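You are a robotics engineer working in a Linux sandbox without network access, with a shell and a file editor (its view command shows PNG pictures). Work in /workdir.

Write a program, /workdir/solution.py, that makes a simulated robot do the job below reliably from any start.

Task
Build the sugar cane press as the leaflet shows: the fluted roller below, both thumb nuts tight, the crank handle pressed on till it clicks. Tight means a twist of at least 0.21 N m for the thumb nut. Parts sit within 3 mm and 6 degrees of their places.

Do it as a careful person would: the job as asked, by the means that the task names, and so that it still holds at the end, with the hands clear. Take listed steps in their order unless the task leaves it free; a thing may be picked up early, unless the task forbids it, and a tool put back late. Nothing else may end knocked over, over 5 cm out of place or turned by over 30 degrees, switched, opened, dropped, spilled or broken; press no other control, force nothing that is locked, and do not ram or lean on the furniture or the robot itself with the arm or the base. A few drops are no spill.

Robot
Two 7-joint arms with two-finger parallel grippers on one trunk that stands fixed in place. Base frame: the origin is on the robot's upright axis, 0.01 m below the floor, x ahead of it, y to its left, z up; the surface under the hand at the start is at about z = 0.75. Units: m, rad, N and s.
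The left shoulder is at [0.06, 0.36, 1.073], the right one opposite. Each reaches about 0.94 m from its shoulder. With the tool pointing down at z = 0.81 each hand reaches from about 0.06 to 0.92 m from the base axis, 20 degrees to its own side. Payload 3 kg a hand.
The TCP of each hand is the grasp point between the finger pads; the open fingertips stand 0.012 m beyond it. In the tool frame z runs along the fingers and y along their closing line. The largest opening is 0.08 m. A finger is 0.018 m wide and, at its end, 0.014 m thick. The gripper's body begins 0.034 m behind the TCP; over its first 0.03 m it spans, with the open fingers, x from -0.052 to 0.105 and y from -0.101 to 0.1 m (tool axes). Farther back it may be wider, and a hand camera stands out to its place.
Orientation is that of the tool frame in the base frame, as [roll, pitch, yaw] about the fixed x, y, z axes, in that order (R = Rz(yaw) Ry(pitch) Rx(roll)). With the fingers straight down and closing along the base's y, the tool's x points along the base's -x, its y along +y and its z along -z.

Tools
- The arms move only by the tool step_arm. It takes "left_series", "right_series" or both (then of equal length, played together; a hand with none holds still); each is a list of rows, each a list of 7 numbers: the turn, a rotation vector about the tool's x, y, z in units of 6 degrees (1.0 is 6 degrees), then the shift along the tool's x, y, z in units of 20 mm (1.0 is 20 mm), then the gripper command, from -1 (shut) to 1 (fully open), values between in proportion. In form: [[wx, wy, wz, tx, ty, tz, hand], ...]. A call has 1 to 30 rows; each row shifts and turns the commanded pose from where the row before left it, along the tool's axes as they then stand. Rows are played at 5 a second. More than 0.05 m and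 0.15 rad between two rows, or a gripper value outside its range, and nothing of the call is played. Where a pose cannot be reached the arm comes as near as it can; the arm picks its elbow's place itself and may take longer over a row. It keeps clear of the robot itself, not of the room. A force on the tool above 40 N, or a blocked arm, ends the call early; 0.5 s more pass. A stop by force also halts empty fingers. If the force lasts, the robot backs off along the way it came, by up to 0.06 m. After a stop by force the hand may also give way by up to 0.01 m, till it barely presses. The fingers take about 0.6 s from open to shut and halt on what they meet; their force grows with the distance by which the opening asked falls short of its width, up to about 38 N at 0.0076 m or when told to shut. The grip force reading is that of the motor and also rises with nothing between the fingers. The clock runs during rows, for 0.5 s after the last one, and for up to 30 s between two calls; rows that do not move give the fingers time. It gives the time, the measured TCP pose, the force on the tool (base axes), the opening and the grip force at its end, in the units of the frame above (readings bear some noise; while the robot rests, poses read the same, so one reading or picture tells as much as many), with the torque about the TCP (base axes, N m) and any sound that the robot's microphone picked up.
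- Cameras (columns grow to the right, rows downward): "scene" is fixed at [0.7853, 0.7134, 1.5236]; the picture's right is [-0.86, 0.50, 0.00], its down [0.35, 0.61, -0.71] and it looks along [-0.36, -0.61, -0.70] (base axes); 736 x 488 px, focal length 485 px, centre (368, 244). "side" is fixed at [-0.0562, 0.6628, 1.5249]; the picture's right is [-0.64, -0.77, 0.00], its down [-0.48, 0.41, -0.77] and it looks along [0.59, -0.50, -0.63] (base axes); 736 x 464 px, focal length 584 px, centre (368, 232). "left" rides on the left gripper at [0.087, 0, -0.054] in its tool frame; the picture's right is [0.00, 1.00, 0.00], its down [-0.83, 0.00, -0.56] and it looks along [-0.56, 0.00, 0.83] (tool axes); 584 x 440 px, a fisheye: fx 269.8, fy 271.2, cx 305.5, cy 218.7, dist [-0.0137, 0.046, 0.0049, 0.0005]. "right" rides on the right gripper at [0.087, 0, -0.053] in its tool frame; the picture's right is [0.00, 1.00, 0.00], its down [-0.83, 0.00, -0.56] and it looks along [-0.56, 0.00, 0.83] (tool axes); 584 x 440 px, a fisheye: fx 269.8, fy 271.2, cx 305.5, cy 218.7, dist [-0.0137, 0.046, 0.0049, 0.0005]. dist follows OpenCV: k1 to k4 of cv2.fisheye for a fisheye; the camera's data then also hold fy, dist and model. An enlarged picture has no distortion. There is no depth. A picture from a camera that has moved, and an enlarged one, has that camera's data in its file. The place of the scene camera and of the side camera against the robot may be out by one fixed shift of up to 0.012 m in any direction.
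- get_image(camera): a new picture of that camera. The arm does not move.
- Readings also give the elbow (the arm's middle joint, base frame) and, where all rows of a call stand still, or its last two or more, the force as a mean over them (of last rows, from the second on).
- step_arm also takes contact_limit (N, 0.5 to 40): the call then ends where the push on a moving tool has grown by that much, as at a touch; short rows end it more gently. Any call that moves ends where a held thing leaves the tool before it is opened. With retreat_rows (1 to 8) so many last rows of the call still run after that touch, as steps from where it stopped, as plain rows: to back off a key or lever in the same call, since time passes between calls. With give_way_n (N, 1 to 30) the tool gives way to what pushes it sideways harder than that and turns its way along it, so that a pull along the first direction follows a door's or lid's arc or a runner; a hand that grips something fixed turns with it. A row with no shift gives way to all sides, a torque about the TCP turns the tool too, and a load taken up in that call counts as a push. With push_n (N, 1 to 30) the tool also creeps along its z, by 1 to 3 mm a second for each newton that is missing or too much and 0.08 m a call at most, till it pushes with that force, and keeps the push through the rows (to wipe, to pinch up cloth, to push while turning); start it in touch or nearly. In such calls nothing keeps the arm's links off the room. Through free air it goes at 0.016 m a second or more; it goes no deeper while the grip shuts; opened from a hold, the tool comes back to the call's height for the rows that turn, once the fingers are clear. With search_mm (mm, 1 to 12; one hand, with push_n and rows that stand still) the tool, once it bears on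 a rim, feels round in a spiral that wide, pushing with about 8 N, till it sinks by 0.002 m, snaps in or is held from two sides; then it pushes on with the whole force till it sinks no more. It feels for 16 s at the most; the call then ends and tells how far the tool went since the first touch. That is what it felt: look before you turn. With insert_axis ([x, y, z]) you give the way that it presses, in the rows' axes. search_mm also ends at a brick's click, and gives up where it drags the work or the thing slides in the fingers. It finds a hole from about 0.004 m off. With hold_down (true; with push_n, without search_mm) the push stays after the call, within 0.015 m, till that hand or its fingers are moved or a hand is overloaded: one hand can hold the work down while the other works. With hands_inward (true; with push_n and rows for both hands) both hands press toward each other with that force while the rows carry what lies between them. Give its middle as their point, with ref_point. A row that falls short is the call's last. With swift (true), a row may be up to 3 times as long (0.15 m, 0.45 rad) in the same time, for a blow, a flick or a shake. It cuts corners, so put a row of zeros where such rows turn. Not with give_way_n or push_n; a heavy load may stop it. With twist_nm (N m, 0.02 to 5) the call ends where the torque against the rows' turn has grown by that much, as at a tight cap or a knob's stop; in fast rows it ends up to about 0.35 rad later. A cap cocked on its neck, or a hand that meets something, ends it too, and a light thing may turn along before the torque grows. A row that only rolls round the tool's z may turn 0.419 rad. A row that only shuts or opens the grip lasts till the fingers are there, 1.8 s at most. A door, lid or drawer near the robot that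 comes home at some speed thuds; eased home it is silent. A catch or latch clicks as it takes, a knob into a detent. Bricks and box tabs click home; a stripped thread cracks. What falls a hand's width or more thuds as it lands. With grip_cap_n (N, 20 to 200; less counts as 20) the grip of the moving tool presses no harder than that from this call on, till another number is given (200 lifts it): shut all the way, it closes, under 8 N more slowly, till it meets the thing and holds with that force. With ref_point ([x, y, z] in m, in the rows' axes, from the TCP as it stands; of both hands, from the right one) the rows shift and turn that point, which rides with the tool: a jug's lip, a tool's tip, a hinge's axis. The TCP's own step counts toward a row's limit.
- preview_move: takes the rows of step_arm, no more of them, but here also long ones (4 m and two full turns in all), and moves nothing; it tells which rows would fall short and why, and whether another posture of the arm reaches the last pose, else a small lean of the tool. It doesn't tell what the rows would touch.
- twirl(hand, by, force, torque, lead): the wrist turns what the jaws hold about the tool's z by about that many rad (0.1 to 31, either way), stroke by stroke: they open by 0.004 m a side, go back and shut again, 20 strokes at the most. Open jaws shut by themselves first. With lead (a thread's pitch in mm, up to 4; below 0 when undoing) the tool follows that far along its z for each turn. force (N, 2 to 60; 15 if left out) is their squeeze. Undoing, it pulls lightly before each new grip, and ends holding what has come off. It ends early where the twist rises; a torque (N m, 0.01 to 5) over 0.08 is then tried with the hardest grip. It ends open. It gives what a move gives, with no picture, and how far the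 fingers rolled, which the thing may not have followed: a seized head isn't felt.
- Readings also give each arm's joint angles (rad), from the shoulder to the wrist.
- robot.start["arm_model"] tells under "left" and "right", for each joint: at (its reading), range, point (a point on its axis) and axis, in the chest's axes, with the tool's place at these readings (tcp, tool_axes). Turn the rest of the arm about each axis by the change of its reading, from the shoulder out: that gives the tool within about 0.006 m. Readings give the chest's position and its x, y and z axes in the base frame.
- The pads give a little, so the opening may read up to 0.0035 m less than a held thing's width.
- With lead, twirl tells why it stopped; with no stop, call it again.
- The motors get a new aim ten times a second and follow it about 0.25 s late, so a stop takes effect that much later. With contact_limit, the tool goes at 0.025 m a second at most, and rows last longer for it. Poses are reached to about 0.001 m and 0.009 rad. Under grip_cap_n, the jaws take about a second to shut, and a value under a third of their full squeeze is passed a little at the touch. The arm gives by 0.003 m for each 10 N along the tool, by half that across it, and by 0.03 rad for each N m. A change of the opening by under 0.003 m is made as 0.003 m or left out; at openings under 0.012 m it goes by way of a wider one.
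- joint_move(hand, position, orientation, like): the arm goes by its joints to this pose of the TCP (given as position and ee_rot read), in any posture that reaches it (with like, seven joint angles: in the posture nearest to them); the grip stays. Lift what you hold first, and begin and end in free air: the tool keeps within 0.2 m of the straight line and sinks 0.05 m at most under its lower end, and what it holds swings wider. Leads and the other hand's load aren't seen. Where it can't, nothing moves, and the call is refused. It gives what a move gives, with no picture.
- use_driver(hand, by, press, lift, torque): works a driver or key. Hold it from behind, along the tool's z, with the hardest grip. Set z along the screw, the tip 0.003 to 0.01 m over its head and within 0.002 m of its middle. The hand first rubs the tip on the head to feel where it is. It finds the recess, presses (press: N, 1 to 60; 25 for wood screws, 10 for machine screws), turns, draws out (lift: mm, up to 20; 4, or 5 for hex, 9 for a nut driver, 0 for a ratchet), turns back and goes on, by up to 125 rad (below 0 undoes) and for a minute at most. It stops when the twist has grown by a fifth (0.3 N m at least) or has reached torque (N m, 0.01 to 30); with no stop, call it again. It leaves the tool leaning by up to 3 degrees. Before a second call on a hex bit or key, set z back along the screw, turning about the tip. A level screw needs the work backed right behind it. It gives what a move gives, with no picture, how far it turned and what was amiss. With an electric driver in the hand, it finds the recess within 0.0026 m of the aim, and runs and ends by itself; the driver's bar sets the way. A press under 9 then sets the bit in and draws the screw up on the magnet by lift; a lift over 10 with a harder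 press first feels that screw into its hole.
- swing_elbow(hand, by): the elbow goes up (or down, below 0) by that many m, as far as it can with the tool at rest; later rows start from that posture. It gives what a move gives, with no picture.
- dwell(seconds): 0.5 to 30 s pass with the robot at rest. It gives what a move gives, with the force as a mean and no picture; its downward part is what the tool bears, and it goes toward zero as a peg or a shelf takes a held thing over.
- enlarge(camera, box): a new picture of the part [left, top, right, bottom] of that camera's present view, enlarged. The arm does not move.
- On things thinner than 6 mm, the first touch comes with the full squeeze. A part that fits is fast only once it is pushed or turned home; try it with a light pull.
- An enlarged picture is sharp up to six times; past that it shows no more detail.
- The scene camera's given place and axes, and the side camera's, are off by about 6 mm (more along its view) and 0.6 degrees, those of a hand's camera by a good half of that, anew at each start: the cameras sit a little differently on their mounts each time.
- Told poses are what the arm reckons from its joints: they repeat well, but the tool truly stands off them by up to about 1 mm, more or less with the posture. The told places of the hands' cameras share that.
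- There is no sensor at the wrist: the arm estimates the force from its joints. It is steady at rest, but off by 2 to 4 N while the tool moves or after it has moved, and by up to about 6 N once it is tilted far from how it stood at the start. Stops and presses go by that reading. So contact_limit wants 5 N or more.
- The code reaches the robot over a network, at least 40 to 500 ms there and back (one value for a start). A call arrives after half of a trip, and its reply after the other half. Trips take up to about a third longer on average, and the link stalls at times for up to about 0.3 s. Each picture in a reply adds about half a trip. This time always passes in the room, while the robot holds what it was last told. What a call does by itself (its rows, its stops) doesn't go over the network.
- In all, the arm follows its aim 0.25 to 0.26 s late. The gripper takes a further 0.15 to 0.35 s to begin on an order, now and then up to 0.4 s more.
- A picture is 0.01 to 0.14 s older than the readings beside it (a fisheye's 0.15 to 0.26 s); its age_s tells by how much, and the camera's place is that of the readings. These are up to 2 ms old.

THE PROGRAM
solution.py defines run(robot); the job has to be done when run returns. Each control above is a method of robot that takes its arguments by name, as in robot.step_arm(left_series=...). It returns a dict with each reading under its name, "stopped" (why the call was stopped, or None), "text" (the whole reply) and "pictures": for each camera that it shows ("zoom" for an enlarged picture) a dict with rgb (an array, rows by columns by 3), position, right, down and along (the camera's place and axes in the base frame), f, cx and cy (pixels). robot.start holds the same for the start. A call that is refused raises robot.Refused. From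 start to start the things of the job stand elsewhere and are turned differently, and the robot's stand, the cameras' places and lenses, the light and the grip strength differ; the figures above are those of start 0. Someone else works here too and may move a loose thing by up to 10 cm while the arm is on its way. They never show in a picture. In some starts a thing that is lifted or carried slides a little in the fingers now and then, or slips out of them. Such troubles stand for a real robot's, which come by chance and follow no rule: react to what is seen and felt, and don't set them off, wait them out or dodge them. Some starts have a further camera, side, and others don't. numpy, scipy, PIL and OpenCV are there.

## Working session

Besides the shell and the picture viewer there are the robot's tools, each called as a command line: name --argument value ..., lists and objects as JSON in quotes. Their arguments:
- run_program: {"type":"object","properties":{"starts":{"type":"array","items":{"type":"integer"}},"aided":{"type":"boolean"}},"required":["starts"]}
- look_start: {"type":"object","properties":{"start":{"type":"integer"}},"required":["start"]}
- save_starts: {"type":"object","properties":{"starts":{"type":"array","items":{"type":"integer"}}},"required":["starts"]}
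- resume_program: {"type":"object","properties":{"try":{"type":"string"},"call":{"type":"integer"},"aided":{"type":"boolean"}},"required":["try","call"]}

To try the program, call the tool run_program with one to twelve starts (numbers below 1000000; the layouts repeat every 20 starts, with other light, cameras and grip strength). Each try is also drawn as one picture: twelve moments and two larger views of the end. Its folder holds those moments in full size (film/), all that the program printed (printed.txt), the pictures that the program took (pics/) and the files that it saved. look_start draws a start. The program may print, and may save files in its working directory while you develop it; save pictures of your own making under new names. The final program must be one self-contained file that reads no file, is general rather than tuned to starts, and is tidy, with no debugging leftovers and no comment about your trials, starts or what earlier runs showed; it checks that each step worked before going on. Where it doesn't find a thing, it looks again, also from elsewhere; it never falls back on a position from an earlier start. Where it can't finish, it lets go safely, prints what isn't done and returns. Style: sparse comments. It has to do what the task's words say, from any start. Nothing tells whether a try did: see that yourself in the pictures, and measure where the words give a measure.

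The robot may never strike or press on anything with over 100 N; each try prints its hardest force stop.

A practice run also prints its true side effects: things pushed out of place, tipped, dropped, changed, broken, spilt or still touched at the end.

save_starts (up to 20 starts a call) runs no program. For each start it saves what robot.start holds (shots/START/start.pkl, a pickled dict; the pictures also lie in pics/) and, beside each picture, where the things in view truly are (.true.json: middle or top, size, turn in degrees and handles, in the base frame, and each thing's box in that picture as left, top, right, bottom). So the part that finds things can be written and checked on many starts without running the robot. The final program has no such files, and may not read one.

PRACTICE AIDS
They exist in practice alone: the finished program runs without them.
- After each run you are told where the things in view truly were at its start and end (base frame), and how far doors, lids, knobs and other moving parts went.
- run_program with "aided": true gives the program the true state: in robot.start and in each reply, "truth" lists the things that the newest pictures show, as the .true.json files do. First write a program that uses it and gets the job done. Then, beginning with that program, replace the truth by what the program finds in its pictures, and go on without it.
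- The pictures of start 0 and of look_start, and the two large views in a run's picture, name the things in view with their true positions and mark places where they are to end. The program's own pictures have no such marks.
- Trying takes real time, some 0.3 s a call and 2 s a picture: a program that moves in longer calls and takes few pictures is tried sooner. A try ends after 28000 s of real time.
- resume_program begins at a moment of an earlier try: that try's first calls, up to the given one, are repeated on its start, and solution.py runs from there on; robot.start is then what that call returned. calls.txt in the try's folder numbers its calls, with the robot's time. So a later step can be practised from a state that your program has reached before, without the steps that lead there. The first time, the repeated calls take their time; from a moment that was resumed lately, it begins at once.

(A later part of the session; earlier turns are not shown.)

```bash
cd /workdir && cat src/d_arm.py
```

```text
# ---------------------------------------------------------------- an arm

class Setback(Exception):
    """A step that didn't work and may be tried again; lost is a part that isn't where it was thought to be."""

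    def __init__(self, message, lost=None):
        super().__init__(message)
        self.lost = lost


class Arm:
    def __init__(self, robot, name, state):
        self.robot, self.name, self.state = robot, name, state
        self.sign = 1 if name == "right" else -1
        self.opening = 0.08
        self.mount, self.frame = np.zeros(6), None
        self.lens = robot.start["pictures"][name]
        axes = np.c_[self.lens["right"], self.lens["down"], self.lens["along"]]
        self.camera = inv(self.T) @ pose(self.lens["position"], axes)
        model = robot.start["arm_model"][name]
        chest = pose(robot.start["chest position"], np.array(robot.start["chest axes"]).T)
        self.rest, self.limits = np.array(model["at"]), np.array(model["range"]).T
        self.pivots, self.axes = carry(chest, model["point"]), unit(np.array(model["axis"]) @ chest[:3, :3].T)
        self.rest_tool = chest @ pose(model["tcp"], np.array(model["tool_axes"]).T)

    def read(self, key):
        return np.array(self.state[f"{self.name}_{key}"], float)

    @property
    def T(self):
        return pose(self.read("position"), Rotation.from_euler("xyz", self.read("ee_rot")).as_matrix())

    @property
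    def width(self):
        return float(self.read("width"))

    @property
    def force(self):
        return self.read("mean force" if f"{self.name}_mean force" in self.state else "wrist_force")

    def call(self, control, **arguments):
        try:
            reply = getattr(self.robot, control)(**arguments)
        except self.robot.Refused as refusal:
            raise Setback(f"{control} was refused: {refusal}") from None
        if f"{self.name}_position" in reply:
            self.state.clear()
            self.state.update(reply)
        return reply

    def azimuth(self, point):
        return np.arctan2(point[1] - self.pivots[0, 1], point[0] - self.pivots[0, 0])

    def split(self, T):
        """A tool pose as place, lean from straight down, and yaw counted within the wrist's range."""
        axis = np.cross([0, 0, -1], T[:3, 2])
        lean = unit(axis) * np.arctan2(np.linalg.norm(axis), -T[2, 2])
        middle = self.azimuth(T[:3, 3]) - self.sign * self.limits[:, 6].mean()
        yaw = heading(spin(-lean) @ T[:3, :3] @ DOWN[:3, :3])
        return np.r_[T[:3, 3], lean, middle + (yaw - middle + np.pi) % (2 * np.pi) - np.pi]

    @staticmethod
    def join(x):
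        return pose(x[:3], spin(x[3:6])) @ rz(x[6]) @ DOWN

    def chain(self, angles):
        turn, place = np.tile(np.eye(3), (len(angles), 1, 1)), np.zeros((len(angles), 3))
        pivots, axes = [], []
        for pivot, axis, change in zip(self.pivots, self.axes, (angles - self.rest).T):
            pivots.append(turn @ pivot + place)
            axes.append(turn @ axis)
            turn = turn @ spin(change[:, None] * axis)
            place = pivots[-1] - turn @ pivot
        tcp = turn @ self.rest_tool[:3, 3] + place
        return np.stack(pivots, 1), np.stack(axes, 1), tcp, turn @ self.rest_tool[:3, :3]

    def postures(self, poses):
        """For each tool pose: joint angles, their strain (infinite out of reach) and points along the forearm."""
        poses = np.array(poses)
        angles = np.tile([0, 0.3, 0, 1.9, 0, 1.0, 0], (len(poses), 1))
        angles[:, 0] = [self.sign * self.azimuth(T[:3, 3]) for T in poses]
        angles[:, 6] = angles[:, 0] - [self.sign * self.split(T)[6] for T in poses]
        low, high = self.limits[0] + [0.1, 0.1, 0.1, 0.44, 0.1, 0.1, 0.1], self.limits[1] - 0.06
        ease = np.array([1, 1, 0.3, 1, 1, 1, 1])
        for _ in range(40):
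            pivots, axes, tcp, turn = self.chain(angles)
            error = np.c_[poses[:, :3, 3] - tcp, 0.3 * spin_of(poses[:, :3, :3] @ turn.transpose(0, 2, 1))]
            J = np.concatenate([np.cross(axes, tcp[:, None] - pivots), 0.3 * axes], 2) * ease[:, None]
            step = (J @ np.linalg.solve(J.transpose(0, 2, 1) @ J + 2e-4 * np.eye(6), error[..., None]))[..., 0] * ease
            angles = np.clip(angles + step / np.maximum(1, np.abs(step).max(1, keepdims=True) / 0.3), low, high)
        room = np.minimum(angles - low, high - angles)
        strain = (np.maximum(0, 1 - room / 0.3) ** 2).sum(1) + 3 * np.maximum(0, 0.5 - angles[:, 5])
        strain[np.linalg.norm(error, axis=1) > 0.002] = np.inf
        forearm = np.stack([unit(pivots[:, 3] - pivots[:, 5]), self.sign * axes[:, 5]], 1)
        return angles, strain, pivots[:, 5:6] + FOREARM @ forearm

    def course(self, goals, stride, turn, start=None, eased=True):
        """Poses, one to a row, along straight legs through the goals."""
        corners = np.array([self.split(T) for T in [self.T if start is None else start, *goals]])
        poses = []
        for a, b in zip(corners, corners[1:]):
            leg = b - a
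            if abs(leg[6]) > 2 * np.pi - 0.4:
                leg[6] -= 2 * np.pi * np.sign(leg[6])
            length = max(np.linalg.norm(leg[:3]) / stride, (np.linalg.norm(leg[3:6]) + abs(leg[6])) / turn, 1e-6)
            pace = np.ones(int(np.ceil(length)))
            if eased and stride * length > 0.012:
                pace = np.r_[0.35, pace, 0.35]
            poses += [self.join(a + t * leg) for t in np.cumsum(pace) / pace.sum()]
        return poses

    def rows(self, poses):
        steps = [inv(A) @ B for A, B in zip([self.T, *poses], poses)]
        hand = float(np.clip(self.opening / 0.04 - 1, -1, 1))
        return [[*map(float, spin_of(S[:3, :3]) / (6 * DEG)), *map(float, S[:3, 3] / 0.02), hand] for S in steps]

    def reaches(self, goals):
        rows = self.rows(self.course(goals, 0.3, 1.3, eased=False))
        try:
            return "fall short" not in self.call("preview_move", **{self.name + "_series": rows[:30]})["text"]
        except Setback:
            return False

    def play(self, poses, pause=0, **options):
        rows = self.rows(poses + poses[-1:] * pause)
        for k in range(0, len(rows), 30):
            reply = self.call("step_arm", **{self.name + "_series": rows[k:k + 30]}, **options)
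            if reply["stopped"]:
                break
        return reply

    def move(self, *goals, stride=0.04, eased=True):
        stopped = self.play(self.course(goals, stride, 0.14, eased=eased), pause=1)["stopped"]
        distance, angle = apart(self.T, goals[-1])
        if stopped or distance > 0.008 or angle > 0.04:
            raise Setback(f"the {self.name} hand didn't arrive ({stopped or 'out of reach'})")

    def rise(self, height):
        if self.T[2, 3] < height - MM:
            self.move(shift(z=height - self.T[2, 3]) @ self.T)

    def swing(self, goal):
        """Goes to the goal through free air, into the arm's usual posture."""
        try:
            self.call("joint_move", hand=self.name, position=goal[:3, 3].tolist(),
                      orientation=Rotation.from_matrix(goal[:3, :3]).as_euler("xyz").tolist(),
                      like=self.postures([goal])[0][0].tolist())
        except Setback:
            self.move(goal)

    def feel(self, goal, limit):
        """Goes slowly toward the goal. Tells whether a touch stopped it."""
        return bool(self.play(self.course([goal], 0.004, 0.03, eased=False), contact_limit=limit)["stopped"])

    def grip(self, opening, **options):
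        self.opening = opening
        self.play([self.T], pause=2, **options)

    def settle(self, goal, marks, tolerance, axis=(0, 0, 1)):
        """Brings the marks (tool axes) to where the goal has them, across the axis; a wiggle frees stuck joints."""
        if np.greater(apart(self.T, goal), (0.012, 0.07)).any():
            self.feel(goal, 9)
        for k in range(24):
            miss = carry(goal, marks) - carry(self.T, marks)
            along = miss @ axis
            across = np.linalg.norm(miss - np.outer(along, axis), axis=1).max()
            if across < tolerance * (1 + k / 16) and abs(along.mean()) < MM:
                if k > 5: note("  settle tries", k, round(across / MM, 2))  #dev
                return
            step = offset(self.T, goal) / min(k + 1, 3)
            aside = np.cross(axis, [np.cos(2.4 * k), np.sin(2.4 * k), np.sin(2.4 * k)])
            wiggle = np.r_[3 * MM * (axis + aside), 0, 0, 0.02 * (-1) ** k]
            if self.play([nudged(self.T, step + t * wiggle) for t in (1, 0.6, 0.25, 0)])["stopped"]:
                raise Setback("the hand was stopped while lining up")

    def aim(self, target, distance, yaw, slant, off_axis=15 * DEG):
        """The tool pose whose camera sees the target from this distance and slant, clear of the fingers."""
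        pitch = np.arctan2(-self.camera[0, 2], self.camera[2, 2]) - slant - off_axis
        turn = (rz(yaw) @ ry(pitch) @ DOWN)[:3, :3]
        eye = target - distance * carry(rz(yaw), [np.sin(slant), 0, -np.cos(slant)])
        return pose(eye - turn @ self.camera[:3, 3], turn)

    def view(self, points=None, margin=0.0):
        """An enlarged picture that takes in the points, or else all that lies clear of the fingers."""
        low, high = np.array([-0.62, -0.95]), np.array([0.62, 0.29])
        if points is not None:
            local = carry(inv(self.T @ self.camera @ pose(self.mount[:3], spin(self.mount[3:]))), points)
            depth = np.maximum(local[:, 2:], 0.03)
            low = np.clip(((local[:, :2] - margin) / depth).min(0), -1.0, 0.7)
            high = np.clip(((local[:, :2] + margin) / depth).max(0), low + 0.1, 1.0)
            spare = np.maximum(0.36 - (high - low), 0) / 2
            low, high = low - spare, high + spare
        corners = np.array([low, [high[0], low[1]], [low[0], high[1]], high])
        radius = np.linalg.norm(corners, axis=1, keepdims=True)
        if self.lens.get("model") == "fisheye":
            angle = np.arctan(radius)
            radius = angle * (1 + sum(k * angle ** (2 * n + 2) for n, k in enumerate(self.lens["dist"])))
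        u, v = (unit(corners) * radius * self.lens["f"] + [self.lens["cx"], self.lens["cy"]]).T
        height, width = self.lens["rgb"].shape[:2]
        edges = np.clip([max(u[0], u[2]), max(v[0], v[1]), min(u[1], u[3]), min(v[2], v[3])], 0, [width, height] * 2)
        picture = self.call("enlarge", camera=self.name, box=[int(round(e)) for e in edges])["pictures"]["zoom"]
        return View(picture, self.mount, hand_screen(self.T, self.width))
```

```bash
cd /workdir && sed -n 1,450p src/e_task.py
```

```text
# ---------------------------------------------------------------- the job

@dataclasses.dataclass(eq=False)
class Transfer:
    """An arm takes a part, turned by its symmetry S, to its seat, to the table, or onward to the other hand.

    back: from where it is brought up to the goal. away: the way it is lifted. held: its pose in the tool's axes.
    """
    arm: Arm
    hold: Hold
    goal: np.ndarray
    back: np.ndarray
    cost: float
    stopover: bool = False
    onward: object = None
    part: Thing = None
    S: np.ndarray = None
    away: np.ndarray = None
    opening: float = None
    held: np.ndarray = None

    @property
    def grasp(self):
        return self.part.T @ self.S @ self.hold.G

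    @property
    def holding(self):
        return self.hold.fits(self.arm.width)

    @property
    def load(self):
        return carry(self.held, self.part.model.point[::5])

    @property
    def T(self):
        return self.arm.T @ self.held


class Terrain:
    """How high things reach over each spot of the table, with their outlines widened by a margin."""
    CELL = 4 * MM

    def __init__(self, frame, things, margin):
        self.to_cells = np.diag([1 / self.CELL, 1 / self.CELL, 1, 1]) @ shift(0.7, 0.7) @ inv(frame)
        patches, height = [], np.zeros((400, 300), np.float32)
        for thing in things:
            for shell in thing.model.shells:
                points = carry(self.to_cells @ thing.T, shell)
                for top in np.arange(points[:, 2].max(), 0, -0.02):
                    patches.append((top, points[points[:, 2] > top - 0.02, :2]))
        for top, points in sorted(patches, key=lambda patch: patch[0]):
            cv2.fillConvexPoly(height, cv2.convexHull(points.round().astype(np.int32)), float(top))
        size = 2 * round(margin / self.CELL) + 1
        self.height = cv2.dilate(height, cv2.getStructuringElement(cv2.MORPH_ELLIPSE, (size, size)))

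    def headroom(self, points):
        cells = carry(self.to_cells, points)
        u, v = (np.clip(cells[..., k].round().astype(int), 0, self.height.shape[1 - k] - 1) for k in (0, 1))
        return cells[..., 2] - self.height[v, u]

    def least_headroom(self, poses, points):
        return np.array([self.headroom(carry(T, points)).min() for T in poses])


class Bench:
    """What is known of the table, and the moves over it."""

    def __init__(self, robot):
        state = dict(robot.start)
        self.arms = [Arm(robot, name, state) for name in ("right", "left")]
        self.table, self.frame, self.carried = 0.75, None, None
        self.fixed, self.built, self.loose, self.missed, self.shunned = [], [], [], [], []

    def things(self, without=None):
        return [thing for thing in self.fixed + self.built + self.loose if thing is not without]

    def terrain(self, margin, without=None):
        return Terrain(self.frame.T, self.things(without), margin)

    def clearance(self, points, without=None, reach=0.008):
        reach = min(reach, points[:, 2].min() - self.table + 0.002)
        for thing in self.things(without):
            reach = thing.distance(points, reach)
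        return reach

    def hand_clearance(self, T, width, part):
        return self.clearance(carry(T, np.vstack([HAND_BODY, finger_points(width)])), part)

    def spares_forearm(self, arm, poses):
        return self.clearance(np.vstack(arm.postures(poses)[2]), reach=0.07) > FOREARM_RADIUS + 0.01

    def release_room(self, T, width, part, most_short):
        """The hand's clearance on its way down to T, and how far short of T it has to stop for that."""
        for short in np.arange(0, most_short + MM / 2, MM):
            room = self.hand_clearance(shift(z=short) @ T, width, part)
            if room >= 2 * MM:
                break
        above = (self.hand_clearance(shift(z=short + z) @ T, width, part) for z in np.arange(0.01, 0.1, 0.015))
        return min(room, *above), short

    def park(self, arm):
        middle = self.frame.T[1, 3] if self.frame else 0.0
        y = np.clip(middle - 0.42, -0.56, -0.4) if arm.name == "right" else 0.56
        goal = shift(0.35, y, self.table + 0.56) @ DOWN
        if apart(arm.T, goal)[0] > 0.03:
            with contextlib.suppress(Setback):
                arm.rise(self.table + 0.35)
            if arm.T[2, 3] < self.table + 0.25:
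                arm.move(*self.route(arm, arm.T, pose(0.4 * offset(arm.T, goal)[:3]) @ arm.T))
            arm.swing(goal)

    def make_way(self, arm):
        self.park(next(other for other in self.arms if other is not arm))

    def route(self, arm, start, goal, load=None):
        """Up, across at the least height that clears everything, and down."""
        points = np.vstack([HAND_BODY[::4], finger_points(0.08)[::2], finger_points(0)[::2]])
        if load is not None:
            points = np.vstack([points, load])
        near = apart(start, goal)[0] < 0.08 and apart(start, goal)[1] < 0.3
        floor = max(T[2, 3] - carry(T, points)[:, 2].min() for T in (start, goal)) + (0.03 if near else 0.07)
        for height in self.table + floor + np.arange(0, 0.3, 0.02):
            a, b = (shift(z=max(0, height - T[2, 3])) @ T for T in (start, goal))
            poses = [a, *arm.course([b], 0.025, 0.2, a, eased=False)]
            swept = np.vstack([carry(T, points) for T in poses])
            if self.clearance(swept, reach=0.02) >= 0.02 and self.spares_forearm(arm, poses):
                break
        return [a, b, goal]

    def travel(self, arm, goal):
        self.make_way(arm)
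        arm.move(*self.route(arm, arm.T, goal))

    def on_press(self, point):
        return (np.abs(carry(inv(self.frame.T), point)) < FRAME.point.max(0))[:2].all()

    def on_bench(self, xs, ys):
        return carry(self.frame.T, [(x, y, 0) for x in xs for y in ys])

    def low_routes(self, transfer, goal):
        """Ways with one bend, first those that keep the load lowest over free table and away from its edge."""
        arm, start, load = transfer.arm, transfer.arm.T, transfer.load[::3]
        tight, terrain, broad = map(self.terrain, (0.004, 0.016, FOREARM_RADIUS))
        points = np.vstack([HAND_BODY[::5], finger_points(transfer.hold.width)[::3], load])
        a, b = arm.split(start), arm.split(goal)
        places = [a + t * (b - a) for t in (0.2, 0.5, 0.8)]
        places += list(self.on_bench((-0.16, -0.1, 0, 0.12), np.arange(-0.3, 0.31, 0.075)))
        bends = [arm.join(np.r_[place[:2], self.table + 0.1, (a + share * (b - a))[3:]])
                 for place in places for share in (0, 0.5, 1)]
        routes = []
        for bend, strain in zip(bends, arm.postures(bends)[1]):
            if strain < 1.5:
                poses = np.array([start, *arm.course([bend, goal], 0.016, 0.12, eased=False)])
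                headroom = np.r_[tight.least_headroom(poses[:2], points), terrain.least_headroom(poses[2:], points)]
                poses[:, 2, 3] = maximum_filter1d(poses[:, 2, 3] - headroom + 0.014, 3)
                middles = (poses @ transfer.held @ np.r_[transfer.part.model.middle, 1])[:, :3]
                drop = middles[:, 2] - self.table
                to_edge = carry(inv(self.frame.T), middles)[:, 0] - BENCH_TOP[0, 0]
                risk = drop + 0.1 * (terrain.headroom(middles) < drop - MM) + np.maximum(0.04 + drop - to_edge, 0)
                steps = np.linalg.norm(np.diff(middles, axis=0), axis=1).clip(0.016)
                routes.append((steps @ (risk[1:] + risk[:-1]) + 0.02 * strain, poses))
        routes = sorted(routes, key=lambda route: route[0])[:12]
        for k, (risk, poses) in enumerate(routes):
            lift = np.maximum(FOREARM_RADIUS + 0.02 - broad.headroom(arm.postures(poses)[2]).min(1), 0)
            poses[:, 2, 3] = np.maximum(poses[:, 2, 3], maximum_filter1d((poses[:, 2, 3] + lift) * (lift > 0), 3))
            routes[k] = risk + 0.032 * lift.sum(), [*poses, goal]
        return [route for _, route in sorted(routes, key=lambda route: route[0])]

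    def bring(self, transfer, goal):
        """Carries the held part to the goal."""
        arm, goal = transfer.arm, goal @ inv(transfer.held)
        for route in self.low_routes(transfer, goal)[::3]:
            if arm.reaches([*route[:-2:len(route) // 24 + 1], *route[-2:]]):
                note("  carry", len(route), [int((T[2, 3] - self.table) / MM) for T in route[::3]])  #dev
                chaos(transfer, route)  #dev
                return arm.move(*route, stride=0.03, eased=False)
        note("  carry high")  #dev
        return arm.move(*self.route(arm, arm.T, goal, transfer.load), stride=0.025)

    def go_look(self, target, distance, slant=0, turn=0, arms=None, screens=()):
        """Brings a camera to see the target past the screens, from about that side. Gives its arm, or None."""
        choices, ring = [], target + np.c_[arc(0, 0, 0.025, end=300, step=60), np.zeros(6)]
        for arm in arms or self.arms:
            ways = list(itertools.product(range(-90, 91, 15), range(-24, 49, 8)))
            poses = [arm.aim(target, distance, arm.azimuth(target) + t * DEG, s * DEG) for t, s in ways]
            costs = arm.postures(poses)[1] + np.abs(np.subtract(ways, (turn, slant))) @ [0.02, 0.05]
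            for k, screen in itertools.product(np.flatnonzero(costs < 5), screens):
                costs[k] += 3 * screen.hides(ring, (poses[k] @ arm.camera)[:3, 3]).mean()
            choices += [(cost + np.linalg.norm(arm.T[:3, 3] - target), arm, T) for cost, T in zip(costs, poses)]
        tried = 0
        for cost, arm, T in sorted(choices, key=lambda choice: choice[0]):
            if np.isinf(cost) or tried == 6:
                break
            if self.hand_clearance(T, 0.08, None) >= 0.008 and self.spares_forearm(arm, [T]):
                tried += 1
                self.make_way(arm)
                if arm.reaches(self.route(arm, arm.T, T)):
                    self.travel(arm, T)
                    return arm
        return None

    def overviews(self, spots, arms, slant=0):
        found = (self.go_look(np.array([x, y, self.table]), 0.46, slant, 0, arms) for x, y in spots)
        return [arm.view() for arm in found if arm]

    def close_ups(self, target, distance, radius=None):
        views, arms = [], None
        for slant, turn in ((0, 0), (24, 45), (24, -45)):
            arm = self.go_look(target, distance, slant, turn, arms, [self.frame])
            if arm:
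                views, arms = views + [arm.view([target], radius) if radius else arm.view()], [arm]
        return views

    def find_frame(self):
        for spot in ((0.55, -0.1), (0.72, -0.2), (0.45, -0.35), (0.55, 0.15), (0.55, 0.4)):
            views = self.overviews([spot], self.arms[:1] if spot[1] < 0 else self.arms[1:])
            self.frame = find_frame(views, self.table) if views else None
            if self.frame:
                self.fixed = [self.frame]
                return
        raise Setback("the press frame wasn't found")

    def calibrate(self, arm):
        views = []
        for turn, slant in ((0, 5), (-60, 35), (0, 45), (60, 35), (30, 20), (-30, 20), (0, -10)):
            if self.go_look(carry(self.frame.T, [0, 0, 0.075]), 0.36, slant, turn, [arm]):
                views.append(arm.view(self.frame.points(20), 0.015))
                arm.frame = calibrate(self.frame.T, views, arm.mount) if len(views) >= 4 else None
                if arm.frame is not None:
                    backward = np.argmax([fit(FRAME, arm.frame @ S, views, ANCHORED, 0.002)[1] for S in HALF_TURN])
                    self.frame.T, self.table = levelled(arm.frame @ HALF_TURN[backward]), arm.frame[2, 3]
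                    if not backward:
                        note("calibrated", arm.name, show(arm.frame), arm.mount / MM)  #dev
                        return views
        raise Setback(f"the {arm.name} camera's views of the frame don't agree")

    def tour(self, arm, spread=1.0, slant=0):
        """Views of this arm's half of the table."""
        across = np.repeat((-0.04, -0.3) if arm.name == "right" else (0.18, 0.42), 2)
        spots = carry(self.frame.T, spread * np.c_[(-0.12, 0.12, 0.12, -0.12), across, np.zeros(4)])
        return self.overviews(spots[:, :2], [arm], slant)

    def survey(self):
        self.loose = []
        self.find_frame()
        close, views = [], []
        for arm in self.arms:
            close += self.calibrate(arm)
            views += self.tour(arm)
        leaflet = find_leaflet(views + close, self.frame.T)
        self.fixed += [leaflet, Thing(SURROUNDINGS, self.frame.T)]
        close.clear()
        for part in find_parts(views, self.frame.T, [self.frame, leaflet]):
            self.adopt(part)
        self.fixed += [Thing(part.kind.rest, part.T) for part in self.loose if part.kind.rest]
        for kind in ORDER:
            for _ in kind.seats[len(self.at_hand(kind)):]:
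                with contextlib.suppress(Setback):
                    self.search(kind, views=views)

    def screens(self, without=None):
        return [thing for thing in [self.frame, *self.built, *self.loose] if thing is not without]

    def at_hand(self, kind):
        return [part for part in self.loose if part.kind is kind and part.score > SURE]

    def adopt(self, part):
        """Adds a part to the loose ones, in place of those that were seen less clearly."""
        note("  found", part.kind.name, show(inv(self.frame.T) @ part.T), round(part.score, 2))  #dev
        self.loose = [other for other in self.loose if other.score > SURE or not part.overlaps(other)] + [part]
        alike = clearest(other for other in self.loose if other.kind is part.kind)
        for extra in alike[len(part.kind.seats) - sum(other.kind is part.kind for other in self.built):]:
            self.loose.remove(extra)

    def misses(self, part):
        """How often such a part was sought in vain at that place."""
        return sum(part.kind is other.kind and part.overlaps(other) for other in self.missed)

    def review(self, views):
        """Follows the loose parts that the views show. Gives those that are no longer there."""
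        gone = []
        for part in self.loose:
            near = best_views(part.model, part.T, views, self.screens(part), 0.8)
            seen = self.sighting(part, near, 0.009) if near else part
            if seen.score > max(SURE, part.score - 0.2):
                part.T, part.score = seen.T, seen.score
            elif near:
                note("  gone", part.kind.name, round(seen.score, 2))  #dev
                part.score = min(seen.score, SURE)
                gone.append(part)
        return gone

    def spot(self, kind, views, lifts=(0.004,), guess=None):
        """The likeliest part of this kind that isn't known yet."""
        known = [thing for thing in self.things()
                 if thing.model is not SURROUNDINGS and (not thing.kind or thing.score > SURE)]
        found = find_tumbled(kind, views, self.frame.T, known, lifts)
        for part in found:
            part.score -= 0.08 * self.misses(part) + 0.12 * bool(guess and not part.overlaps(guess))
        return max(found, key=lambda part: part.score, default=Thing(kind.model, None, kind, 0))

    def lookouts(self, place, views):
        """Sets of views, each with the heights at which to seek: near the place, on the press, all over the table."""
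        if views:
            yield views, [0.004]
        if place is not None:
            yield self.close_ups(np.r_[place[:2], self.table + 0.02], 0.4), [0.004]
            if np.linalg.norm((place - self.frame.middle)[:2]) < 0.15:
                yield self.close_ups(self.frame.middle, 0.36), np.arange(0.01, 0.18, 0.026)
        for way, arm in itertools.product(((1, 0), (1.3, 16), (0.7, -16)), self.arms):
            yield self.tour(arm, *way), [0.004]

    def search(self, kind, place=None, views=None):
        """Finds a part in any pose, looks at it closely, and follows up what it has pushed aside."""
        count = len(self.at_hand(kind))
        if place is None:
            place = next((part.middle for part in self.loose if part.kind is kind and part.score <= SURE), None)
        for views, lifts in self.lookouts(place, views):
            self.review(views)
            if len(self.at_hand(kind)) > count:
                return
            guess = self.spot(kind, views, lifts)
            note("  guess", kind.name, round(guess.score, 2), guess.T is not None and show(inv(self.frame.T) @ guess.T))  #dev
            if guess.score > 0.48:
                views = self.close_ups(guess.middle, 0.3, kind.model.radius + 0.075)
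                gone, part = self.review(views), self.spot(kind, views, [guess.bottom - self.table], guess)
                if part.score > SURE:
                    for v in views[1:2]: snap("found", v, part)  #dev
                    self.adopt(part)
                    for moved in (self.spot(other.kind, views) for other in gone):
                        if moved.score > SURE + 0.07:
                            self.adopt(moved)
                    return
                self.missed.append(guess)
        raise Setback(f"no {kind.name} is in sight")

    def effort(self, poses, fair=True):
        """For each arm and tool pose, the cost of working there; infinite where it can't."""
        poses, terrain = np.array(poses), self.terrain(0.07)
        costs = np.full((2, *poses.shape[:-2]), np.inf)
        fair = fair & (poses[..., 2, 2] < -0.55) & (np.abs(poses[..., 2, 1]) < 0.55)
        for cost, arm in zip(costs, self.arms if fair.any() else ()):
            _, strain, forearm = arm.postures(poses[fair])
            for k in np.flatnonzero(np.isfinite(strain) & (terrain.headroom(forearm).min(1) < 0.07)):
                room = self.clearance(forearm[k], reach=0.07)
                strain[k] += 150 * (0.07 - room) if room > FOREARM_RADIUS else np.inf
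            lean = np.arccos(-poses[fair][:, 2, 2].clip(-1))
            cost[fair] = 0.4 * (strain + arm.postures(shift(z=0.1) @ poses[fair])[1] + lean)
        return costs

    def way_out(self, kind):
        return -self.frame.T[:3, 1] if kind is CRANK else UP

    def endings(self, part, seat):
        """The ways of holding a part in its seat."""
        kind = part.kind
        back = kind.stages[0] * self.way_out(kind)
        rolls = (0, 20, -20, 180, 160, 200) if kind is CRANK else (0,)
        goals = [self.frame.T @ seat @ ry(roll * DEG) for roll in rolls]
        costs, found = self.effort([[goal @ hold.G for hold in kind.fitting] for goal in goals]), []
        for g, h in np.argwhere(np.isfinite(costs).any(0)):
            hold = kind.fitting[h]
            room, short = self.release_room(goals[g] @ hold.G, hold.loose, part, kind.short)
            extra = hold.cost + 0.05 * (8 - room / MM) * (short == 0) + 0.03 * short / MM
            found += [Transfer(arm, hold, goals[g], back, cost + extra)
                      for arm, cost in zip(self.arms, costs[:, g, h]) if np.isfinite(cost) and room >= 2 * MM]
        return found

    def free_spots(self, part, count=3):
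        spots = self.on_bench(np.arange(-0.16, 0.25, 0.02), np.arange(-0.46, 0.47, 0.02))
        taken = [-self.terrain(margin, part).headroom(spots)
                 for margin in (part.model.radius + 0.025, 0.07, 0.1, 0.13, 0.17)]
        reach = [np.abs(np.linalg.norm(spots[:, :2] - arm.pivots[0, :2], axis=1) - 0.55) for arm in self.arms]
        distance = np.linalg.norm(spots - part.middle, axis=1)
        costs = 9 * (taken[0] > MM) + sum(taken) + sum(np.maximum(reach, 0.08)) + 0.2 * distance
        for _ in range(count):
            if costs.min() < 9:
                spot = spots[costs.argmin()]
                costs += 9 * (np.linalg.norm(spots - spot, axis=1) < 0.13)
                yield spot

    def stopovers(self, part, endings):
        """Ways of setting the part down on the table, costed by all the new grips that its seat is then away."""
        kind, terrain = part.kind, self.terrain(0.008, part)
        moving = [hold for hold in kind.moving if kind.model.distance(carry(hold.G, HAND_BODY), 4 * MM) >= 4 * MM]
        stops = [pose(spot) @ rz(heading(self.frame.T) + yaw) @ face for spot in self.free_spots(part)
                 for face, period in kind.faces if np.abs(face[2, :3]).max() > 0.99
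                 for yaw in np.arange(0, period - 0.01, 30 * DEG)]
        if not (moving and stops and endings):
            return []
        goals = np.array([[T @ S for S in kind.symmetries] for T in stops])

        def costs(holds):
            """By arm, stop, symmetry and hold."""
            poses = goals[:, :, None] @ [hold.G for hold in holds]
            fair = (poses[..., 2, 2] < -0.55) & (np.abs(poses[..., 2, 1]) < 0.1)
            for h, hold in enumerate(holds):
                points = np.vstack([HAND_BODY[::2], finger_points(hold.wide)])
                fair[fair[..., h], h] = terrain.least_headroom(poses[fair[..., h], h], points) > 0.5 * MM
            return self.effort(poses, fair) + [hold.cost for hold in holds]

        last, grips = costs(kind.fitting).min(2), costs(moving)
        to_go = np.min([last[self.arms.index(way.arm), :, kind.fitting.index(way.hold)] + way.cost
                        for way in endings], 0)
        for _ in range(3):
            onward = (grips.min(2) + to_go[:, None]).min(1, keepdims=True)
            to_go = np.minimum(to_go, (grips.min(2) + onward).min((0, 2)) + 2)
        totals = grips + to_go[:, None, None] + 2
        return [Transfer(arm, hold, goals[n, totals[a, n, :, h].argmin()], 0.03 * UP, totals[a, n, :, h].min(), True)
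                for a, arm in enumerate(self.arms) for h, hold in enumerate(moving)
                for n in totals[a, :, :, h].min(1).argsort()[:3] if np.isfinite(totals[a, n, :, h].min())]

    def handovers(self, part, endings):
        """Ways of raising the part aslant toward the other hand."""
        place = shift(0.52, self.frame.T[1, 3] + 0.27, self.table + 0.2)
        found = []
        for arm, hold in itertools.product(self.arms, part.kind.moving if part.kind is PLATE else ()):
            goal = place @ rx(arm.sign * 45 * DEG) @ rz(arm.sign * 90 * DEG) @ DOWN @ inv(hold.G)
            takings = [dataclasses.replace(way, part=part, S=S, opening=way.hold.wide)
                       for way in endings for S in HALF_TURN if way.arm is not arm and way.hold.G[2, 2] < -0.999]
            for way in takings:
                way.cost += way.arm.postures([goal @ way.S @ way.hold.G])[1][0]
            onward = min(takings, key=lambda way: way.cost, default=None)
            if onward and np.isfinite(onward.cost):
                found.append(Transfer(arm, hold, goal, 0 * UP, onward.cost, onward=onward))
        return found

    def transfers(self, part, endings):
        """Ways of picking the part up for one of the endings, the best first."""
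        holds = list(dict.fromkeys(way.hold for way in endings))
        picks = [[part.T @ S @ hold.G for S in part.kind.symmetries] for hold in holds]
        costs = self.effort(picks) if holds else None

        def overlap(points):
            return -min(thing.distance(points, 0) for thing in self.things(part) if thing.model is not part.kind.rest)

        @functools.cache
        def approach(h, s):
            """The cost of the tight spots on the way to a grasp, the side to come from, and the opening."""
            T = picks[h][s]
            for n, opening in enumerate((holds[h].wide, holds[h].loose)):
                room = self.hand_clearance(T, opening, None)
                sides = [UP, unit(UP - T[:3, 2]), -T[:3, 2], unit(-T[:3, 2] * (2, 2, 1))] if room >= 2.2 * MM else []
                for k, away in enumerate(sides):
                    way = (self.hand_clearance(pose(d * away) @ T, opening, None) for d in (0.015, 0.035, 0.06, 0.09))
                    least = min(room, *way)
                    lifted = np.vstack([part.points(4) + d * away for d in np.arange(0.01, 0.095, 0.01)])
                    if least >= 2.2 * MM and overlap(lifted) < max(overlap(part.points(4)), 1.5 * MM):
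                        return 0.1 * (8 - least / MM + k + 6 * n), away, opening
            return None, None, None
```

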